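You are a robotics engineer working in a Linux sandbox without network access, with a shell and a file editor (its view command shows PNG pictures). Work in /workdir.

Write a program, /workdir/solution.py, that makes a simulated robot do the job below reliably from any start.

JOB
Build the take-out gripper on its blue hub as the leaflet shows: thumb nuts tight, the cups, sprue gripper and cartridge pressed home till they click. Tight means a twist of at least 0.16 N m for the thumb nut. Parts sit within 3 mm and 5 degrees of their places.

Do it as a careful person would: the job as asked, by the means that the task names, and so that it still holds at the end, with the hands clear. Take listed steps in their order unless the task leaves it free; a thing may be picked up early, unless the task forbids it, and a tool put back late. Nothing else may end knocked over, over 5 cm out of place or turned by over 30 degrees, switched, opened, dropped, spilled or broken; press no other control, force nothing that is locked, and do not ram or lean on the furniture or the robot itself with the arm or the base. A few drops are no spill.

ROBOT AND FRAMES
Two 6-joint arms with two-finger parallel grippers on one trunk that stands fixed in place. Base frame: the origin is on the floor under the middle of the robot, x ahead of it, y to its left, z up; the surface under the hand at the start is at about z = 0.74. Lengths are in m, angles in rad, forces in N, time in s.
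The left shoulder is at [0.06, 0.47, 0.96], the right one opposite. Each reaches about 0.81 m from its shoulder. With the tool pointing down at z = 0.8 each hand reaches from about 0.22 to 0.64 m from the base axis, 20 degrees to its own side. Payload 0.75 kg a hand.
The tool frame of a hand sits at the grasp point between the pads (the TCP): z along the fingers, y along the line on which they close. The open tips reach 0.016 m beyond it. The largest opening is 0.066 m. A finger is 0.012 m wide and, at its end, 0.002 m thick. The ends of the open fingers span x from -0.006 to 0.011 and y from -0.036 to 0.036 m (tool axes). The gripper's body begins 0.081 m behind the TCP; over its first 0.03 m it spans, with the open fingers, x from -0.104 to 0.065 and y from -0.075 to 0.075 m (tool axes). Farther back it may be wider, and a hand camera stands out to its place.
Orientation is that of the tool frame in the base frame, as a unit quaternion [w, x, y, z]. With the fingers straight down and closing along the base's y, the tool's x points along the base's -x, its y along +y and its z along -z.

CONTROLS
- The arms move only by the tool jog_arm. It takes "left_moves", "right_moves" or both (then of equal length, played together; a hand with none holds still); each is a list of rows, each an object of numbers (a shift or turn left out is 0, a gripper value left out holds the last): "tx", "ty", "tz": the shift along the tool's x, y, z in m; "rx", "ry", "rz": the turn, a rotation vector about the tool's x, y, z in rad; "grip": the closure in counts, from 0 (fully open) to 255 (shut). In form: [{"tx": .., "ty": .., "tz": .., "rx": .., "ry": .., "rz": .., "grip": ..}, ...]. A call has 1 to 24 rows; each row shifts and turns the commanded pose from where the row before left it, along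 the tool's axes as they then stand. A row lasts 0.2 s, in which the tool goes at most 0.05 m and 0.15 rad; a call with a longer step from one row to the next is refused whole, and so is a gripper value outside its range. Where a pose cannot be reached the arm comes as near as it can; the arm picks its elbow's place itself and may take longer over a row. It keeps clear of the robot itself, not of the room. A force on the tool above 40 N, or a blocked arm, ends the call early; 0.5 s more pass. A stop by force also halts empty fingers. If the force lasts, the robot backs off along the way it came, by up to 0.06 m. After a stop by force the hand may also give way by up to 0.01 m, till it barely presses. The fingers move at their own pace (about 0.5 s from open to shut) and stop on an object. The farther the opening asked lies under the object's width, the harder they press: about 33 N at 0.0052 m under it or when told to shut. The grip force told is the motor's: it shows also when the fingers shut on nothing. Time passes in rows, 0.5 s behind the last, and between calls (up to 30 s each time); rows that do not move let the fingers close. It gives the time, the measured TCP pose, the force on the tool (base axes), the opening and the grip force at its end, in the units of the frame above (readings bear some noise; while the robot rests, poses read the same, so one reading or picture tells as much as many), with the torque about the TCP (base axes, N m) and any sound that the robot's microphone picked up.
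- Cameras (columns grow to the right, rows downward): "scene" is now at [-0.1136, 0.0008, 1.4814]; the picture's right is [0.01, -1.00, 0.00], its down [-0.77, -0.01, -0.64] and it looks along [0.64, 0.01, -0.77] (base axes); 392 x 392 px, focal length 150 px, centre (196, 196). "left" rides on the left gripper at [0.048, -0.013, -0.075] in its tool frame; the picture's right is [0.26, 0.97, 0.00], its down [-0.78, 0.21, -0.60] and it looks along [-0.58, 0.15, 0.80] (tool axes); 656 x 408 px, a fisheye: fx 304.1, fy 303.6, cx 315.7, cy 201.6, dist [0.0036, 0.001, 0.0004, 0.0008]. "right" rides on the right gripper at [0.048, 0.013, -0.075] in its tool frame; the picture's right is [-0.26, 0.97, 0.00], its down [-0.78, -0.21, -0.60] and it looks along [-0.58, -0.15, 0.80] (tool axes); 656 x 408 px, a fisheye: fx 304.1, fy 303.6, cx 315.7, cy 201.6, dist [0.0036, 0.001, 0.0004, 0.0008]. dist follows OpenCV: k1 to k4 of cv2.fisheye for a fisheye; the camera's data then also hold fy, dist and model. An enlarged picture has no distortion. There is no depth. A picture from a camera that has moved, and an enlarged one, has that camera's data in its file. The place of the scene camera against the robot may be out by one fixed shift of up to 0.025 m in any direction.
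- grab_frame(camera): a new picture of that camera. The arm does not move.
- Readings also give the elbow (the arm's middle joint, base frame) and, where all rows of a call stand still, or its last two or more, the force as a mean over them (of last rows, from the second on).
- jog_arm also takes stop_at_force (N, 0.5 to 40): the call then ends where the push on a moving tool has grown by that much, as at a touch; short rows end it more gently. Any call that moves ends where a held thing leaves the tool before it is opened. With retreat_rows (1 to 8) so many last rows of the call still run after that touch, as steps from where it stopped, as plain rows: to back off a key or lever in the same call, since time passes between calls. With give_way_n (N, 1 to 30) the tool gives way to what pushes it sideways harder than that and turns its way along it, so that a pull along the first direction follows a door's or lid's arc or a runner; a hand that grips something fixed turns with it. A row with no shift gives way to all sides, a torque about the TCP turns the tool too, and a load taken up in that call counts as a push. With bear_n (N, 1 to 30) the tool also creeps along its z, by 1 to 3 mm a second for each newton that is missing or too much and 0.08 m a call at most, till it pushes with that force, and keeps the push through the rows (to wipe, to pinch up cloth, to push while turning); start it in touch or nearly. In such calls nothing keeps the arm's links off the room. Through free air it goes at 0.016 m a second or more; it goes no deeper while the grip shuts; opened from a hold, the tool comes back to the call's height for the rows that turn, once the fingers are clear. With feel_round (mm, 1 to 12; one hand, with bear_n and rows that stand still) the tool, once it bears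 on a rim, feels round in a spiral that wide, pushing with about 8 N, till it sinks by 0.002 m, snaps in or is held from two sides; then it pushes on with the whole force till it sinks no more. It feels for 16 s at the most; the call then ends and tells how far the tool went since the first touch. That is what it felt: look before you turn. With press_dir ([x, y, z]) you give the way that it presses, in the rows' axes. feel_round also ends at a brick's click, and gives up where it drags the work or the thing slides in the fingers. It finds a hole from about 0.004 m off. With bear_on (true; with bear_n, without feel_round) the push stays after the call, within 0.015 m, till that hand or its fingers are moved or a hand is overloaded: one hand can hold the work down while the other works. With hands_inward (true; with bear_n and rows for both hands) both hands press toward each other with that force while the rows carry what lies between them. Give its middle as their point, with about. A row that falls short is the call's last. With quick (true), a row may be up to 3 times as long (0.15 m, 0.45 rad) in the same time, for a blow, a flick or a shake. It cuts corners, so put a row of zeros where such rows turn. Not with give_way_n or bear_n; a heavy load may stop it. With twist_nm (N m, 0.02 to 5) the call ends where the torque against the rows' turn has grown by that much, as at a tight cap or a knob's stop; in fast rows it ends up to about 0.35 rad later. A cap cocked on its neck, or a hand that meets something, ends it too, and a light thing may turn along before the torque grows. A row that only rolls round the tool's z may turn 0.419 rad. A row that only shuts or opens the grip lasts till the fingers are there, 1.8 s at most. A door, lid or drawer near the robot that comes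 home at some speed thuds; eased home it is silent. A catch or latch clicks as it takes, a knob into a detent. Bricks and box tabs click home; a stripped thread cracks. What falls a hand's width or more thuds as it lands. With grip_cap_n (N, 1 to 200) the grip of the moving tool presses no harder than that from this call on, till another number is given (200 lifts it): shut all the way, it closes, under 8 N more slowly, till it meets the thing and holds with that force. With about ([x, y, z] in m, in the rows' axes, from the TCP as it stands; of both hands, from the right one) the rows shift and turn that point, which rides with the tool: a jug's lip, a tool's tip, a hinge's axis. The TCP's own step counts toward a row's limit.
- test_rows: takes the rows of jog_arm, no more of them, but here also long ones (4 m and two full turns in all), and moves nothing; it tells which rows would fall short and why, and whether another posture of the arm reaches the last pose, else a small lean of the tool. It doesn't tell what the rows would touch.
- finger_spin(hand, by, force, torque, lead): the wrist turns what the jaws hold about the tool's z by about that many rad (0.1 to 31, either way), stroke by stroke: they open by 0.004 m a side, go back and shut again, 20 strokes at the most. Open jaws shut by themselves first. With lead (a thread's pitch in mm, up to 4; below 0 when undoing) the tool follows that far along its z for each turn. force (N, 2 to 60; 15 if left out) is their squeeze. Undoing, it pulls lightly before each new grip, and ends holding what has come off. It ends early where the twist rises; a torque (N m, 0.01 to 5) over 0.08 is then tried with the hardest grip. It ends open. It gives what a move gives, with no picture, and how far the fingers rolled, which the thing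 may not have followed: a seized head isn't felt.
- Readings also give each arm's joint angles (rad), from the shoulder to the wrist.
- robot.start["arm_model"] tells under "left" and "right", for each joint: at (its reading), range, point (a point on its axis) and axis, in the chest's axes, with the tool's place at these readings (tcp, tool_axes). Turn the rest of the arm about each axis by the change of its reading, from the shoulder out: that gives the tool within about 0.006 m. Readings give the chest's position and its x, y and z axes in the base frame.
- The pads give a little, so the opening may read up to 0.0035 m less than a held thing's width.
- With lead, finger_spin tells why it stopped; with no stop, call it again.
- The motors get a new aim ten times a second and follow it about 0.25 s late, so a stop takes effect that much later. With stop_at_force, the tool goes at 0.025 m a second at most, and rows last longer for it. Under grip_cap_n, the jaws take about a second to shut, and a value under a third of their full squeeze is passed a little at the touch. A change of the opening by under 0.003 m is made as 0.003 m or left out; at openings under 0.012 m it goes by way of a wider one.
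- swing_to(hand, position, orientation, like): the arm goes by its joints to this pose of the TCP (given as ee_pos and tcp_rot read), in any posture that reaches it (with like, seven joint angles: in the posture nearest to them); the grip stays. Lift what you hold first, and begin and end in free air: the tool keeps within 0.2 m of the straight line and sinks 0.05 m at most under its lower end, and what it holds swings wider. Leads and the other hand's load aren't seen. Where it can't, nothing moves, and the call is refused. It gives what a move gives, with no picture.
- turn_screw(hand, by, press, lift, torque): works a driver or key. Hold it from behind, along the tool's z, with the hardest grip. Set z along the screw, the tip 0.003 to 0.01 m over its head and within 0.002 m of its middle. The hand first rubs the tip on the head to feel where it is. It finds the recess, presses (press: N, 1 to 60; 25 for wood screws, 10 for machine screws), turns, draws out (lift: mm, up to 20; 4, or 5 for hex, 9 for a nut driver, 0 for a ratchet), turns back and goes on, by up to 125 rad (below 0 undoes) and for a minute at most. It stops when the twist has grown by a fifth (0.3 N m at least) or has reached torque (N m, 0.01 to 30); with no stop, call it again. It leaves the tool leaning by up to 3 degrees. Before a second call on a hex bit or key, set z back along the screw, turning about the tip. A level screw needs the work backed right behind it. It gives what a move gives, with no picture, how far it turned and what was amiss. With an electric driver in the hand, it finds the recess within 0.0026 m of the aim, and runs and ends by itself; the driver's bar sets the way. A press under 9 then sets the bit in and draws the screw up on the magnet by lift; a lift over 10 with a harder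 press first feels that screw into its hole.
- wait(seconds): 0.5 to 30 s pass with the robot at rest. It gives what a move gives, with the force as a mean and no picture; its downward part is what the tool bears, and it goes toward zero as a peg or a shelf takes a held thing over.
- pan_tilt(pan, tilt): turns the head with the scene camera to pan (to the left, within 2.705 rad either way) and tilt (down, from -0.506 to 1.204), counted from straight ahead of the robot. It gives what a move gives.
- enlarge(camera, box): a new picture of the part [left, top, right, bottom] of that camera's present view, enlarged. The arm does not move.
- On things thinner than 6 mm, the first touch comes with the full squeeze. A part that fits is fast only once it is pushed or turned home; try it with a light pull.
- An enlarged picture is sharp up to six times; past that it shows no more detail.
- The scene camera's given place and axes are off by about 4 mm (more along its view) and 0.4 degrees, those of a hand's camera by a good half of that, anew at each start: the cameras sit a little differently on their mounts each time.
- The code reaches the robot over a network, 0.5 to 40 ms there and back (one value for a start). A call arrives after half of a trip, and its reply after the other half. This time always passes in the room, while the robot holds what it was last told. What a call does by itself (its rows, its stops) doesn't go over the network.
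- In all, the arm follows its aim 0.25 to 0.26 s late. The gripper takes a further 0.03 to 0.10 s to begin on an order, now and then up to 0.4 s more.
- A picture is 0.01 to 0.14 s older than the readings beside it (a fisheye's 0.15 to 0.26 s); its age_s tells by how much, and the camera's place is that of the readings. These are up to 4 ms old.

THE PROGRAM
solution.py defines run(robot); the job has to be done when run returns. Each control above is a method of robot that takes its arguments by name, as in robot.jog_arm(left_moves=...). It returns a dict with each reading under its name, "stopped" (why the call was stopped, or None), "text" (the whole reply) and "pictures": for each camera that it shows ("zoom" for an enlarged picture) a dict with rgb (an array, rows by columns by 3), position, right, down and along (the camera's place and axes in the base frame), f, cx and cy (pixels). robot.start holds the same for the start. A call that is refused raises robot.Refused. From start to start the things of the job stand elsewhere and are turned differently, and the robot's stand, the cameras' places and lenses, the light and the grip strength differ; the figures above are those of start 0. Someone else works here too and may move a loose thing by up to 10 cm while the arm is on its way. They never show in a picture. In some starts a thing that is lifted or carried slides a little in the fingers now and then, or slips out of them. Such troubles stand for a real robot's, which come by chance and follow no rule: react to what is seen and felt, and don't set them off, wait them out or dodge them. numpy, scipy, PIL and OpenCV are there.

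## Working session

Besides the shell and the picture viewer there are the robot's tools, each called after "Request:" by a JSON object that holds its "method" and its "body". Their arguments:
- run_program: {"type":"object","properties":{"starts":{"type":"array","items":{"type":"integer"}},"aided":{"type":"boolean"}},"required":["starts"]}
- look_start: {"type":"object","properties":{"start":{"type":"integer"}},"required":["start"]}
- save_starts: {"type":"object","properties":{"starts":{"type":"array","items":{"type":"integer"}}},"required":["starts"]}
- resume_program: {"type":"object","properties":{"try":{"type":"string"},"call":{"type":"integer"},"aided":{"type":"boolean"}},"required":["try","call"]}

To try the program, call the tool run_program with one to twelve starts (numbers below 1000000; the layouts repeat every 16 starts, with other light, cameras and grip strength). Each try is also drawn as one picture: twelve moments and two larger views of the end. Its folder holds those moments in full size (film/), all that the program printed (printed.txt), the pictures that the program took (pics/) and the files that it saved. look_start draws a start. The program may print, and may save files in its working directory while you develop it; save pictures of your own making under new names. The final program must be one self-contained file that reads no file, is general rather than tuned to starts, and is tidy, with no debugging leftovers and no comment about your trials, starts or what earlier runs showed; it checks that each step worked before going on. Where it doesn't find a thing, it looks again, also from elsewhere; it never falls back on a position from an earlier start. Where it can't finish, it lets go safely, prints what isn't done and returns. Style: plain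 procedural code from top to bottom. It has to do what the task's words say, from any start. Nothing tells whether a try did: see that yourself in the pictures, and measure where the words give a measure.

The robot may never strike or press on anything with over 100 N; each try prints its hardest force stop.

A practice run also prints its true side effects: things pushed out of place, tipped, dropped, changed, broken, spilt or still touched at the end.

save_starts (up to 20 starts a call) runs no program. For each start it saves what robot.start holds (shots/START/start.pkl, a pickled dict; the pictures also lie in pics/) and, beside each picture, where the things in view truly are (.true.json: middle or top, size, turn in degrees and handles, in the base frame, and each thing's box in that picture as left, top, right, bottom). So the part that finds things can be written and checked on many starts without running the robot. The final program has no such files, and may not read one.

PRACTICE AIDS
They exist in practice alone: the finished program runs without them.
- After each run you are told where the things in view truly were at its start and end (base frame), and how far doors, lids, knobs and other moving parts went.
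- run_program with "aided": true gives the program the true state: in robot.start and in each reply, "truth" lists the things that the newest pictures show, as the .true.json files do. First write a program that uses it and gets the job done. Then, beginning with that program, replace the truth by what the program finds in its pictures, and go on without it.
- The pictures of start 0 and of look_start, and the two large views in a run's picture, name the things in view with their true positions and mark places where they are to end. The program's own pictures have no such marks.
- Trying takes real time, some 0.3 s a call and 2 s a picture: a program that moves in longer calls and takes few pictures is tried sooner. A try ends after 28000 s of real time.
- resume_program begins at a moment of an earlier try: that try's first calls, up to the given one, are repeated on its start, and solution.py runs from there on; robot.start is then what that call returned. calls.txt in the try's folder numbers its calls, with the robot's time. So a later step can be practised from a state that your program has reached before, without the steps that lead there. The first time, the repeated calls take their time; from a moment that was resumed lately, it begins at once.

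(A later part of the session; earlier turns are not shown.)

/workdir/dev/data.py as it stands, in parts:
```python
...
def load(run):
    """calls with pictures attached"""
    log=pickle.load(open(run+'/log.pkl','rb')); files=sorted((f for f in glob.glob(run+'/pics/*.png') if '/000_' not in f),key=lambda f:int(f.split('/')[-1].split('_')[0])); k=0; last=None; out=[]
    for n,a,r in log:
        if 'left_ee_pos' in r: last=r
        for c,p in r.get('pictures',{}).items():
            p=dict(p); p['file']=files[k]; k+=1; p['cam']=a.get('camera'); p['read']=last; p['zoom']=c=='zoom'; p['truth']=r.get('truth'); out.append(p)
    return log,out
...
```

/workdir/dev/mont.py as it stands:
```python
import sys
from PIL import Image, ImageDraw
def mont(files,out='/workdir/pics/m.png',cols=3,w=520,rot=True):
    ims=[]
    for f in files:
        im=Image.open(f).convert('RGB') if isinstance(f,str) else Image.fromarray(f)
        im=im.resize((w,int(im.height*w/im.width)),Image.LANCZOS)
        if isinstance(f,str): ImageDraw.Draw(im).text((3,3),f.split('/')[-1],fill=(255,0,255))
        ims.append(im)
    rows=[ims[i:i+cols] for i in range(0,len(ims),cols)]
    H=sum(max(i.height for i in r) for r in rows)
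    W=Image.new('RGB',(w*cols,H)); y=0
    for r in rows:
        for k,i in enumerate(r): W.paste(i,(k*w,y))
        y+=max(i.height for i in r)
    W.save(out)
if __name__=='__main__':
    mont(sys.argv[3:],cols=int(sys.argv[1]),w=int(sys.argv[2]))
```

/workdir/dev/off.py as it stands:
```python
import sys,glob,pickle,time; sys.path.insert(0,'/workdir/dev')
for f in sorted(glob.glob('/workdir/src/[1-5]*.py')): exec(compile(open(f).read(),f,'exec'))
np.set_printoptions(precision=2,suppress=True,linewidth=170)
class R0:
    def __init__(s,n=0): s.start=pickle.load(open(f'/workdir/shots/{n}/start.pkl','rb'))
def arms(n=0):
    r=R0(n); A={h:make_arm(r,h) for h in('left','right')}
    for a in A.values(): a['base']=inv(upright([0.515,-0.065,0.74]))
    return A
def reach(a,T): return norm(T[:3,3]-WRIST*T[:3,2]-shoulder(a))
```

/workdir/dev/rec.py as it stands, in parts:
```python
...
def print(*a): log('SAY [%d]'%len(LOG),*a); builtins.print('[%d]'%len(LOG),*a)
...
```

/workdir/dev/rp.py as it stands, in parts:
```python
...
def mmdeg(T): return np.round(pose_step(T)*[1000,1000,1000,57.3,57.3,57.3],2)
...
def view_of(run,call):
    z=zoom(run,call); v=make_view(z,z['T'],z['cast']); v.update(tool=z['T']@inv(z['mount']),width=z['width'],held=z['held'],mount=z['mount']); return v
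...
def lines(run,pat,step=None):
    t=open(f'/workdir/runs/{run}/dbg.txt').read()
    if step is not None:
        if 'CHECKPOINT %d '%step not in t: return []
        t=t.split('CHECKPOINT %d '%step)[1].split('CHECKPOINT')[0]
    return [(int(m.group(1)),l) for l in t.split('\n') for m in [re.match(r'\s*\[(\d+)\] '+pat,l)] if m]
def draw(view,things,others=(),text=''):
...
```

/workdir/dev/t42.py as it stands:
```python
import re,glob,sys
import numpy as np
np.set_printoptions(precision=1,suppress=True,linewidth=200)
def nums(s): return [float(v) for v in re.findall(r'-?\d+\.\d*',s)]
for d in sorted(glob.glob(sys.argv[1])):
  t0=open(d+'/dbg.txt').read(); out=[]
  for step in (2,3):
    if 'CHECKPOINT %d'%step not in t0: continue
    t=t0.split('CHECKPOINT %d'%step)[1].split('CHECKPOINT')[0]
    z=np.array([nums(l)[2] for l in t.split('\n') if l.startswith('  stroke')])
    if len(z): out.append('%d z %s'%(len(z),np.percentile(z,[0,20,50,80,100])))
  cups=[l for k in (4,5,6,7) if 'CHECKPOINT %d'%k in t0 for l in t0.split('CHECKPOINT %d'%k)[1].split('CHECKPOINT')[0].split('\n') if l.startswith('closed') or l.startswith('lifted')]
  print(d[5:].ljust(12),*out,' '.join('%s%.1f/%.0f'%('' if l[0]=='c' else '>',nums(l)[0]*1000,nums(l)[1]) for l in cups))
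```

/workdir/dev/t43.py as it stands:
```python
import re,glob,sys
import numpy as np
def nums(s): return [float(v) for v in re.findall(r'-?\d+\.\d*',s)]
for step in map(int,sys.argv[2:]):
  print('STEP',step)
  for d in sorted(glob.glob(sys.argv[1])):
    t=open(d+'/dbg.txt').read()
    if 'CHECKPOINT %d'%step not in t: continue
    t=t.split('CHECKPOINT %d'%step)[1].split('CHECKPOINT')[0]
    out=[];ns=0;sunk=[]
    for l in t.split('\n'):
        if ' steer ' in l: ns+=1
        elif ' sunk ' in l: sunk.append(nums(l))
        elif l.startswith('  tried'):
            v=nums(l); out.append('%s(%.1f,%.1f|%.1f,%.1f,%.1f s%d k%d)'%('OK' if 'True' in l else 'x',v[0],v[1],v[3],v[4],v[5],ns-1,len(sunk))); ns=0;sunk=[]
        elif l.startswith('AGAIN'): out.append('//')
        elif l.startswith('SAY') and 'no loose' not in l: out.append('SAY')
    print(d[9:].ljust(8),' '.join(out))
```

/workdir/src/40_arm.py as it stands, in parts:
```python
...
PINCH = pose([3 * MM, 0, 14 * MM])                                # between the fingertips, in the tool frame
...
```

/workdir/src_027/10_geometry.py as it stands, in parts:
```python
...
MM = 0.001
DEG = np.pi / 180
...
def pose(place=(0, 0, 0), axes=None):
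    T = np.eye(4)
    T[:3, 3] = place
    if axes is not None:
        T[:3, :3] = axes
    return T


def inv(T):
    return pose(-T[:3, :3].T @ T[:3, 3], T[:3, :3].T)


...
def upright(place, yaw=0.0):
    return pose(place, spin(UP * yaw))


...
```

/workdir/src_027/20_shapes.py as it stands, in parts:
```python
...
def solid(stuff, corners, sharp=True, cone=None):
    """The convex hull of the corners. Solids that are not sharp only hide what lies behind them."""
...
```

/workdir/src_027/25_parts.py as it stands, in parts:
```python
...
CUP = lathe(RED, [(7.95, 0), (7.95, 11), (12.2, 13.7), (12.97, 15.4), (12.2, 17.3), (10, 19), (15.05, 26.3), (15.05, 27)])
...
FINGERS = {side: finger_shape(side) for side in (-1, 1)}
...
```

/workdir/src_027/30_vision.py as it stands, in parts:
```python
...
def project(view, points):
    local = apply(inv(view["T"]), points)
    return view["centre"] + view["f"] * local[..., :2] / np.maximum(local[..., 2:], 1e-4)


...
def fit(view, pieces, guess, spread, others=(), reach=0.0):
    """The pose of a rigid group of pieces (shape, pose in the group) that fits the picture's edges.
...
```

View /tmp/a.png

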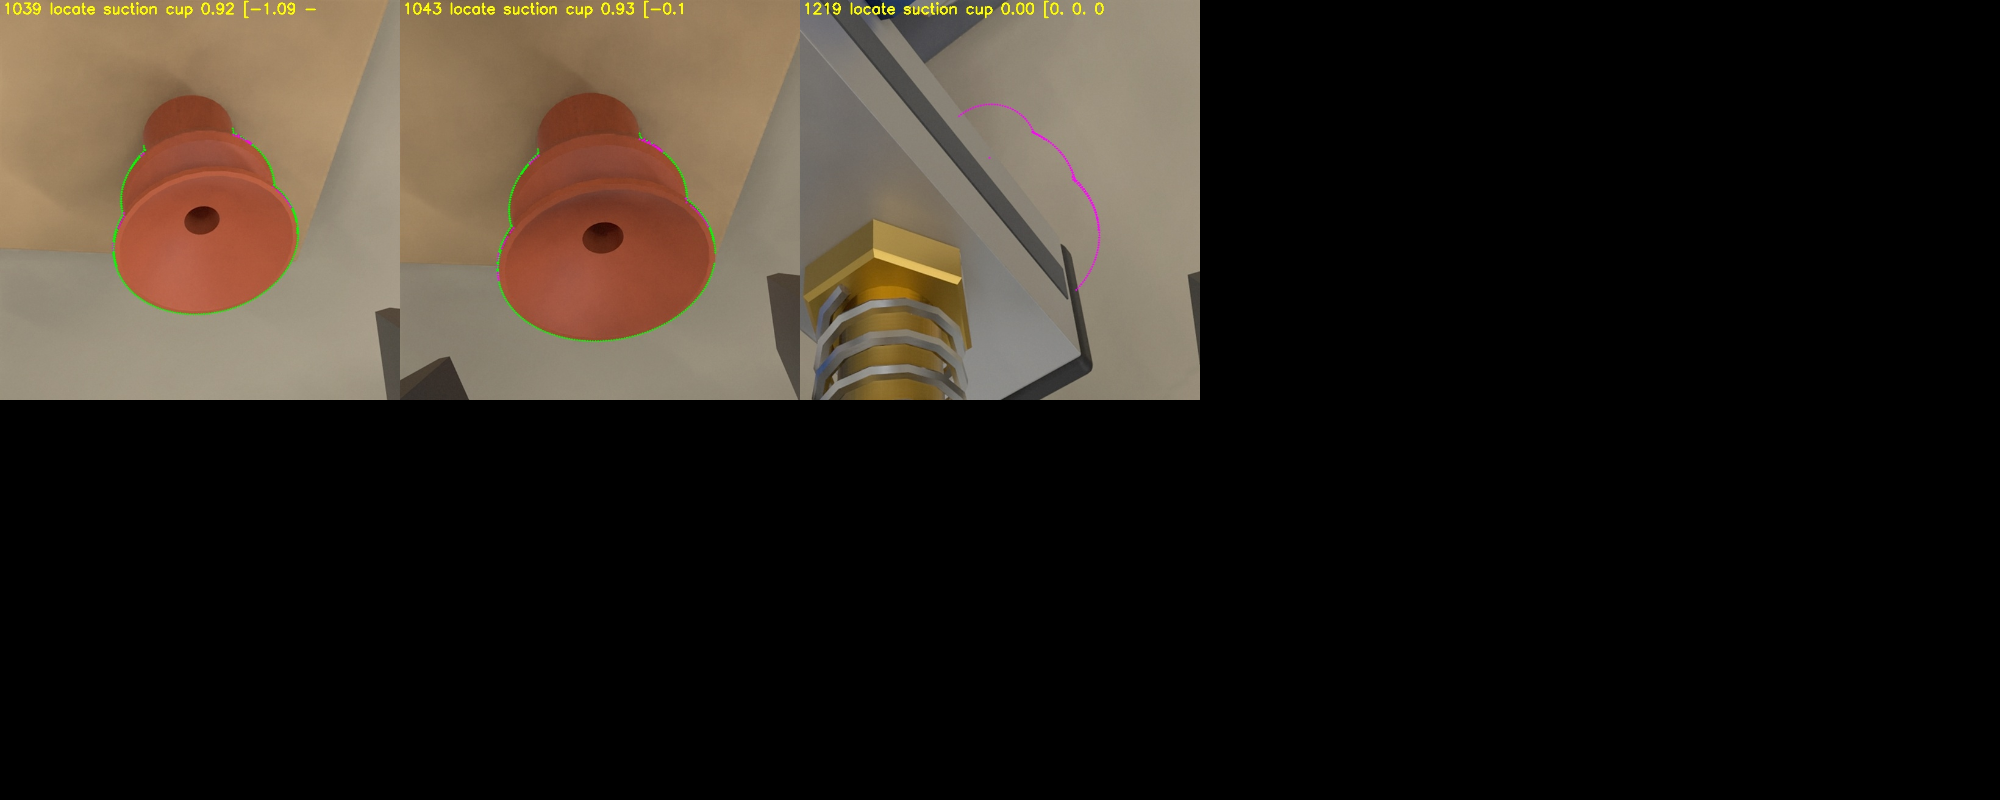

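```bash
cd /workdir && python3 dev/t42.py 'runs/029_*'; python3 dev/t43.py 'runs/029_*' 4 5 6 7 | sed 's/ s-1//g; s/([^|]*|/(/g' | awk '{n=gsub(/x\(/,"x("); if ($1=="STEP") printf "\n%s %s: ",$1,$2; else printf "%s:%d ",substr($1,6),n}'; echo; grep -v "glide\|free 0" runs/029_start10/dbg.txt | awk '/CHECKPOINT 4/,/CHECKPOINT 5/' | sed 's/  */ /g' | cut -c1-150 | sed -n '71,125p' | grep -v "hover"
```

```text
029_start10  39 z [94.5 97.  97.6 98.2 98.9] 28 z [94.4 96.6 97.2 97.7 98.4] 27.8/32 >18.8/33 26.7/33 >27.3/33 27.0/33 >27.3/33 27.0/33 >27.3/33
029_start11  
029_start12  47 z [ 90.4  96.5  97.8  98.9 101.4] 31 z [91.2 96.5 97.  97.5 99.7] 27.9/33 >28.2/33 26.2/34 >26.4/33 27.5/33 >27.7/34 26.4/32 >26.8/32
029_start14  35 z [ 87.8  97.4  98.3  99.  100.4] 28 z [92.4 95.9 97.2 98.  98.8] 27.8/33 >28.1/33 27.0/33 >27.3/33 27.0/34 >27.3/33 27.0/33 >27.0/33
029_start34  45 z [ 94.1  96.5  97.   97.8 101.5] 28 z [92.6 94.3 96.2 97.4 99.8] 28.0/33 >28.3/33 27.0/34 >27.5/33 27.0/33 >27.2/33 26.5/33 >26.7/33
029_start35  59 z [95.2 96.2 96.7 97.4 98.7] 27 z [ 96.   96.3  96.8  97.7 101.2] 27.9/28 >28.2/28 27.0/28 >27.3/28 26.4/28 >27.0/28 26.4/28 >26.7/28
029_start36  40 z [ 90.8  96.8  97.5  98.1 102.9] 28 z [95.  96.5 96.8 97.6 99. ] 27.6/33 >28.0/33 26.8/33 >27.2/33 26.4/33 >27.2/33 26.4/33 >27.2/33
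029_start41  66 z [95.  96.9 97.2 97.8 99.8] 27 z [ 96.1  96.7  97.2  97.9 102.4] 27.8/33 >28.2/33 27.6/33 >27.7/34 26.6/34 >27.1/33 26.8/33 >27.1/33
029_start45  41 z [ 94.3  96.3  97.1  98.  101.2] 31 z [ 92.   95.6  96.9  97.7 100.3] 27.8/33 >28.2/33 26.9/33 >18.2/33 26.9/34 >27.2/33 26.9/33 >26.9/33
029_start5   42 z [ 93.6  96.5  97.5  98.6 104.4] 28 z [94.7 96.2 97.3 98.3 99. ] 27.8/29 >28.3/30 27.1/29 >27.4/30 26.7/29 >26.9/29 26.9/29 >27.4/30
029_start6   40 z [ 90.8  96.9  97.7  98.2 100.2] 32 z [93.4 95.8 97.4 98.6 99.9] 27.8/34 >28.1/34 26.8/34 >27.3/33 27.0/34 >27.3/33 26.8/33 >27.0/33
029_start7   58 z [94.4 96.4 97.2 97.5 99.6] 28 z [92.7 95.5 96.6 97.8 99.1] 28.0/32 >28.3/32 26.9/33 >27.3/33 26.9/33 >27.3/33 27.3/33 >27.6/33

STEP 4: 10:16 12:0 14:0 34:1 35:0 36:0 41:0 45:0 5:0 6:0 7:0 
STEP 5: 10:0 12:0 14:0 34:0 35:0 36:1 41:0 45:0 5:0 6:0 7:0 
STEP 6: 10:1 12:1 14:0 34:0 35:0 36:0 41:0 45:0 5:0 6:0 7:0 
STEP 7: 10:0 12:0 14:0 34:1 35:0 36:0 41:0 45:0 5:0 6:0 7:0 
 sunk [ 0.71 -0.56 -1.01] [-6.4 -5.9 8.3]
 tried suction cup [-0.2 -1.4 0. ] landed [ 0.71 -0.56 -1.01] False
 sunk [-0.86 -1.69 -1.19] [-6.4 -5. 2.2]
 sunk [-0.18 -1.27 -1.34] [ 0.6 1.1 10.2]
 sunk [ 0.31 -0.66 -1.36] [-0.7 -0.8 5.6]
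 sunk [ 0.67 -0.52 -1.58] [-4. -4.6 8.1]
 tried suction cup [-0.4 -1.4 0. ] landed [ 0.67 -0.52 -1.58] False
 sunk [-0.56 -1.29 -1.21] [-0.7 -0.5 2.1]
 sunk [-0.22 -1.08 -1.28] [ 0.6 -0.3 5.2]
 sunk [ 0.25 -0.85 -1.2 ] [-5.3 -4.9 5.2]
 sunk [ 0.73 -0.48 -1.38] [-3. -4.1 7.2]
 tried suction cup [-0.4 -1.4 0. ] landed [ 0.73 -0.48 -1.38] False
 sunk [ 1.24 -0.84 -1.27] [0.5 0. 1.8]
 sunk [ 1.4 -0.8 -1.32] [-3.7 -3.1 4.2]
 sunk [ 2.04 -0.05 -1.78] [ 0. -0.5 4.8]
 tried suction cup [-0.6 -1.4 0. ] landed [ 2.04 -0.05 -1.78] True
 press 8 [ 0.11 -0.34 5.03] [-5.22 -4.78 4.99] 0.0186
 press 12 [ 0.32 -0.25 5. ] [-2.64 -2.12 7.66] 0.0186
 press 16 [ 0.42 -0.34 4.73] [ 1.82 1.66 13.61] 0.0186
 press 20 [ 0.51 -0.52 4.61] [ 1.77 1.48 15.33] 0.0186
 press 24 [ 0.57 -0.64 4.54] [ 1.37 1.27 17.01] 0.0186
 press 28 [ 0.68 -0.61 4.28] [ 3.05 2.19 18.99] 0.0186
 press 32 [ 0.81 -0.75 4.04] [ 0.28 -0.6 19.67] 0.0186
 press 36 [ 0.95 -0.94 3.86] [ 4.69 3.83 24.14] 0.0188
 press 40 [ 1.56 -2.4 2.97] [ 4.6 3.67 27.53] 0.0186
 press 44 [-1.37 -3.34 -2.27] [ 2.24 1.46 30.36] 0.0168
 press 48 [-2.04 -3.12 -2.48] [-2.47 -2.33 30.8 ] 0.0165
 press 52 [-3.7 -4.28 -4.65] [-2.22 -2.67 32.02] 0.0159
 [1011] heard thud
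 press 8 [-0.4 -0.88 -3.56] [1.51 1.03 1.14] 0.022
 press 12 [ -2.84 -1.65 -10.48] [0.71 0.57 1.4 ] 0.022
SAY [1021] Trying again: the suction cup did not click.
 lost suction cup 0.00 [ 40.08 42.79 122.5 0. 0. -10. ]
 found suction cup 0.75 [-36.54 78.04 10. 0. 0. 0. ]
 [1033] survey 14
plan suction cup [(np.float64(8.2), True), (np.float64(8.3), True), (np.float64(8.4), True), (np.float64(2.4), True)] right m5.4 c7.0 y0 t27 h60>40 st
 [1039] locate suction cup 0.92 [-1.09 -0.25 -1.3 0. 0. 0. ]
 [1043] locate suction cup 0.93 [-0.1 0.24 -0.07 0. 0. 0. ]
closed 0.0267 33.0 [ 0.21 -1.93 -1.59] [-0.15 0.38 1.15]
lifted 0.0273 32.9 [ 4.2 1.6 -1.8]
 [1051] grip suction cup 0.57 [ 1.41 0.48 -2.41 -0. -0. 0. ]
 [1055] grip suction cup 0.57 [-0.34 -0.46 0.55 -0. -0. 0. ]
 [1058] grip suction cup 0.58 [ 0.16 0.65 -0.37 -0. -0. 0. ]
 sunk [-0.34 -0.72 -1.71] [-4.6 -5.1 1.1]
 tried suction cup [0. 0. 0.] landed [-0.34 -0.72 -1.71] True
 press 8 [0.79 0.91 0.39] [3.12 2.99 9.12] 0.027
 press 12 [0.24 0.33 0.56] [1.77 1.75 8.69] 0.027
 press 16 [0.28 0.39 0.4 ] [-0.29 -0.21 9.42] 0.027
 press 20 [ 0.33 0.41 -0.08] [ 3.22 3. 15.37] 0.027
 [1067] heard snap
 press 24 [ 0.06 1.24 -1.07] [ 5.48 5.79 18.75] 0.027
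```

```bash
cd /workdir && python3 - <<'E'
exec(open('/workdir/dev/rp.py').read())
ims=[]
for c in (1033,1213):
    v=pickle.load(open('/workdir/runs/029_start10/v%04d.pkl'%c,'rb')); p=project(v,np.array([-0.0366,0.078,0.02])).astype(int)
    im=(255*(v['rgb']/255)**0.7).astype(np.uint8)[p[1]-130:p[1]+90,p[0]-110:p[0]+190]; ims.append(cv2.resize(im,None,fx=3,fy=3,interpolation=cv2.INTER_CUBIC))
Image.fromarray(np.hstack(ims)).save('/tmp/a.png')
E
grep -h "press \(8\|12\|16\) " runs/029_start{5,6,7,12,34}/dbg.txt | wc -l; python3 - <<'E'
import re,glob
def nums(s): return [float(v) for v in re.findall(r'-?\d+\.\d*',s)]
for step in (4,6,8,9):
  o=[]
  for d in sorted(glob.glob('/workdir/runs/029_*')):
    t=open(d+'/dbg.txt').read()
    if 'CHECKPOINT %d'%step not in t: continue
    t=t.split('CHECKPOINT %d'%step)[1].split('CHECKPOINT')[0]
    P=[nums(l) for l in t.split('\n') if l.startswith('     press')]
    o.append('/'.join('%.1f'%p[2] for p in P[:9])+('@%.0f'%P[-1][5] if P else ''))
  print(step,'  '.join(o))
E
```

```text
86
4 5.0/5.0/4.7/4.6/4.5/4.3/4.0/3.9/3.0@19  1.0/1.0/0.5/0.4/0.2/-0.7@20  0.8/0.7/0.7/0.3/-0.2/-1.1@20  -0.2/-0.4/-0.5/-0.6/-3.7@18  -0.3/-0.4/-0.4/-0.5/-0.7/-1.6@20  0.8/0.6/0.4/0.3/-0.1/-1.1@20  0.2/0.4/0.3/0.3/0.3/-0.5@23  0.6/0.6/0.5/0.4/0.3/0.3/-0.5@20  0.8/0.8/0.7/0.6/0.7/0.6/-0.3@20  0.2/0.1/0.2/-0.1/-0.2/-1.2@20  0.0/-0.1/0.0/0.1/-0.1/-0.2/-1.3@21
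6 1.1/1.2/1.1/0.8/-0.2@15  4.0/0.2/0.1/-0.0/-0.2/-1.2@20  0.7/0.7/0.6/0.5/0.3/-0.6@16  0.4/0.4/0.3/0.2/0.1/-0.1/-1.0@20  0.3/0.2/0.3/0.2/0.2/0.1/0.1/0.1/-0.0@18  -0.1/-0.2/-0.3/-0.4/-0.5/-0.6/-0.9/-1.4@21  -0.7/-0.7/-0.7/-1.0/-2.0@17  0.6/0.4/0.2/-0.1/-0.1/-0.2/-1.3@18  0.5/0.3/0.5/0.1/-0.1/-0.2/-1.3@19  3.4/1.1/0.9/0.6/0.4/0.3/-1.0@21  1.0/0.9/0.7/0.6/0.4/-0.5@18
8 -1.1@8    4.2/-0.0/0.1/-0.3/-0.3/-0.4/-0.4/-1.6@14  0.5/0.6/0.6/0.3/0.2/-0.8@23  0.6/0.6/0.5/0.4/0.2/-0.7@22  0.4/0.6/0.5/0.5/0.5/-0.5@18  -1.1@6  1.1/1.2/0.9/0.9/0.9/0.7/0.8/0.7/0.6@17  -2.1/-2.1/-2.1/-2.2/-2.4/-2.5/-2.5/-3.7@20  0.0/-0.1/-0.1/-0.2/-1.1@19
9 1.4/1.4/1.3/1.2/0.1@18  0.6/0.7/0.4/0.4/0.3/-0.5@17  0.5/0.4/0.4/-0.7@15  0.9/0.9/0.8/0.6/0.6/0.3/-0.1/-1.1/-1.9@17  -0.8/-1.0/-0.8/-0.8/-1.8@18  1.3/1.3/1.3/1.1/-0.1@20  1.3/1.2/1.0/0.9/0.9/-0.2@20  -1.8/-1.9/-1.7/-2.0/-2.9@17  2.0/2.0/1.7/1.7/0.6@19
```

View /tmp/a.png

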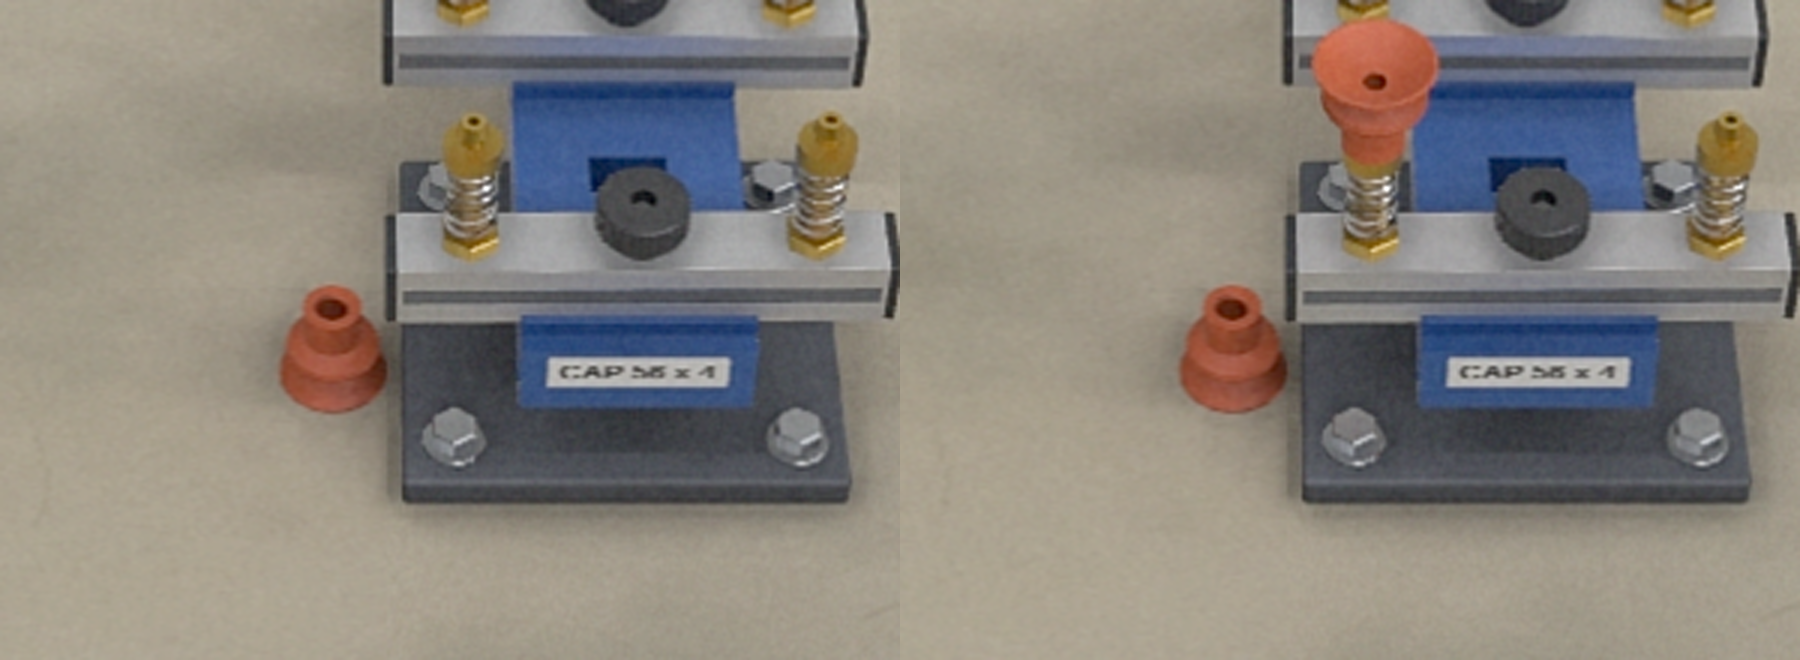

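```bash
cd /workdir && cat > dev/t46.py <<'E'
exec(open('/workdir/dev/rp.py').read())
def squashed(shape,s): return [solid(o['stuff'],o['corners']/MM*s) for o in shape]
cases=[('026_start6',663),('026_start6',687),('026_start7',773)]
for r in ('027_start33','027_start9'):
    cases+=[(r,c) for c,l in lines(r,'grip suction')[:1]]
ims=[]
for run,call in cases:
    v=view_of(run,call); tool=v['tool']; H=v['held'][1]; w=v['width']
    others=[(FINGERS[s],tool@pose([0,s*w/2,0])) for s in(-1,1)]
    y=H[:3,:3].T@tool[:3,1]; H=H@upright((0,0,0),np.arctan2(-y[0],y[1]))
    pinch=tool@PINCH; R=[]
    for sy in (w+0.001)/0.03*np.array([0.95,1.0,1.06]):
      for sx in (1.0,1.08,1.16,1.24):
        for sz in (1.0,1.08,1.16,1.24):
            S=squashed(CUP,[sx,sy,sz]); pieces=[(S,inv(pinch)@H)]
            sp=np.array([3*MM,0.7*MM,3*MM,1.5*DEG,4*DEG,1.5*DEG])
            T,sh,_=fit(v,pieces,pinch,sp,others,5*MM); T,sh,_=fit(v,pieces,T,sp,others); R.append((sh,sx,sy,sz,T,pieces))
    R.sort(key=lambda r:-r[0])
    print(run,call,'w %.1f'%(w*1000))
    for r in R[:4]: print('   %.2f sx %.2f sy %.2f sz %.2f'%r[:4],mmdeg(inv(H)@r[4]@r[5][0][1]))
    r=R[0]; ims.append(cv2.resize(draw(v,[(r[5][0][0],r[4]@r[5][0][1])],others),(400,400)))
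Image.fromarray(np.hstack(ims)).save('/tmp/a.png')
E
time python3 dev/t46.py
```

```text
026_start6 663 w 18.5
   0.85 sx 1.00 sy 0.69 sz 1.00 [-1.06  0.03  0.88 -0.36 -0.48 -1.02]
   0.70 sx 1.00 sy 0.69 sz 1.08 [ 0.93 -0.23 -2.26 -0.7  -2.79 -0.17]
   0.58 sx 1.08 sy 0.69 sz 1.08 [-1.65  0.09  3.17 -0.87 -2.02 -3.27]
   0.56 sx 1.08 sy 0.69 sz 1.16 [-1.44  0.06  2.99 -1.25 -3.75 -2.92]
026_start6 687 w 18.2
   0.79 sx 1.00 sy 0.68 sz 1.00 [-0.65  0.47  2.08  0.27 -1.01 -1.17]
   0.63 sx 1.00 sy 0.68 sz 1.08 [ 1.34  0.04 -1.15 -0.49 -3.19 -0.23]
   0.54 sx 1.08 sy 0.68 sz 1.08 [-0.55  0.68  3.43  0.29 -2.93 -2.69]
   0.53 sx 1.08 sy 0.68 sz 1.00 [ 0.85  0.16  0.29  0.12 -0.45 -2.32]
026_start7 773 w 18.2
   0.89 sx 1.00 sy 0.68 sz 1.00 [-1.59  0.63  0.73  0.67 -0.47 -0.64]
   0.76 sx 1.00 sy 0.68 sz 1.08 [ 0.39  0.12 -2.49 -0.15 -2.85  0.15]
   0.59 sx 1.08 sy 0.68 sz 1.00 [ 0.29  0.47 -1.38  0.91 -0.57 -1.16]
   0.58 sx 1.00 sy 0.68 sz 1.16 [ 2.35  0.   -5.45 -0.21 -4.82  1.53]
027_start33 709 w 23.7
   0.89 sx 1.00 sy 0.87 sz 1.00 [-0.25 -0.17  2.4  -0.64 -1.34  0.53]
   0.73 sx 1.08 sy 0.87 sz 1.00 [-1.02 -0.13  2.27 -0.59  1.62 -3.07]
   0.68 sx 1.16 sy 0.87 sz 1.00 [-0.04 -0.15  2.73 -0.47 -0.17 -2.94]
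   0.61 sx 1.08 sy 0.87 sz 1.08 [ 0.88 -0.21  1.96 -0.76 -4.65 -1.94]
027_start9 819 w 28.1
   0.95 sx 1.08 sy 1.03 sz 1.00 [ 2.93 -0.15 -0.25  0.13  0.72 -2.03]
   0.87 sx 1.16 sy 1.03 sz 1.00 [ 2.94 -0.13 -0.45  0.27  2.54 -4.95]
   0.82 sx 1.00 sy 1.03 sz 1.00 [ 2.54  0.02  0.27  0.44 -1.19  3.87]
   0.77 sx 1.00 sy 1.03 sz 1.08 [ 4.23 -0.24 -1.47 -0.03 -3.55 -0.75]
real	1m50.328s
user	3m34.095s
sys	0m0.293s
```

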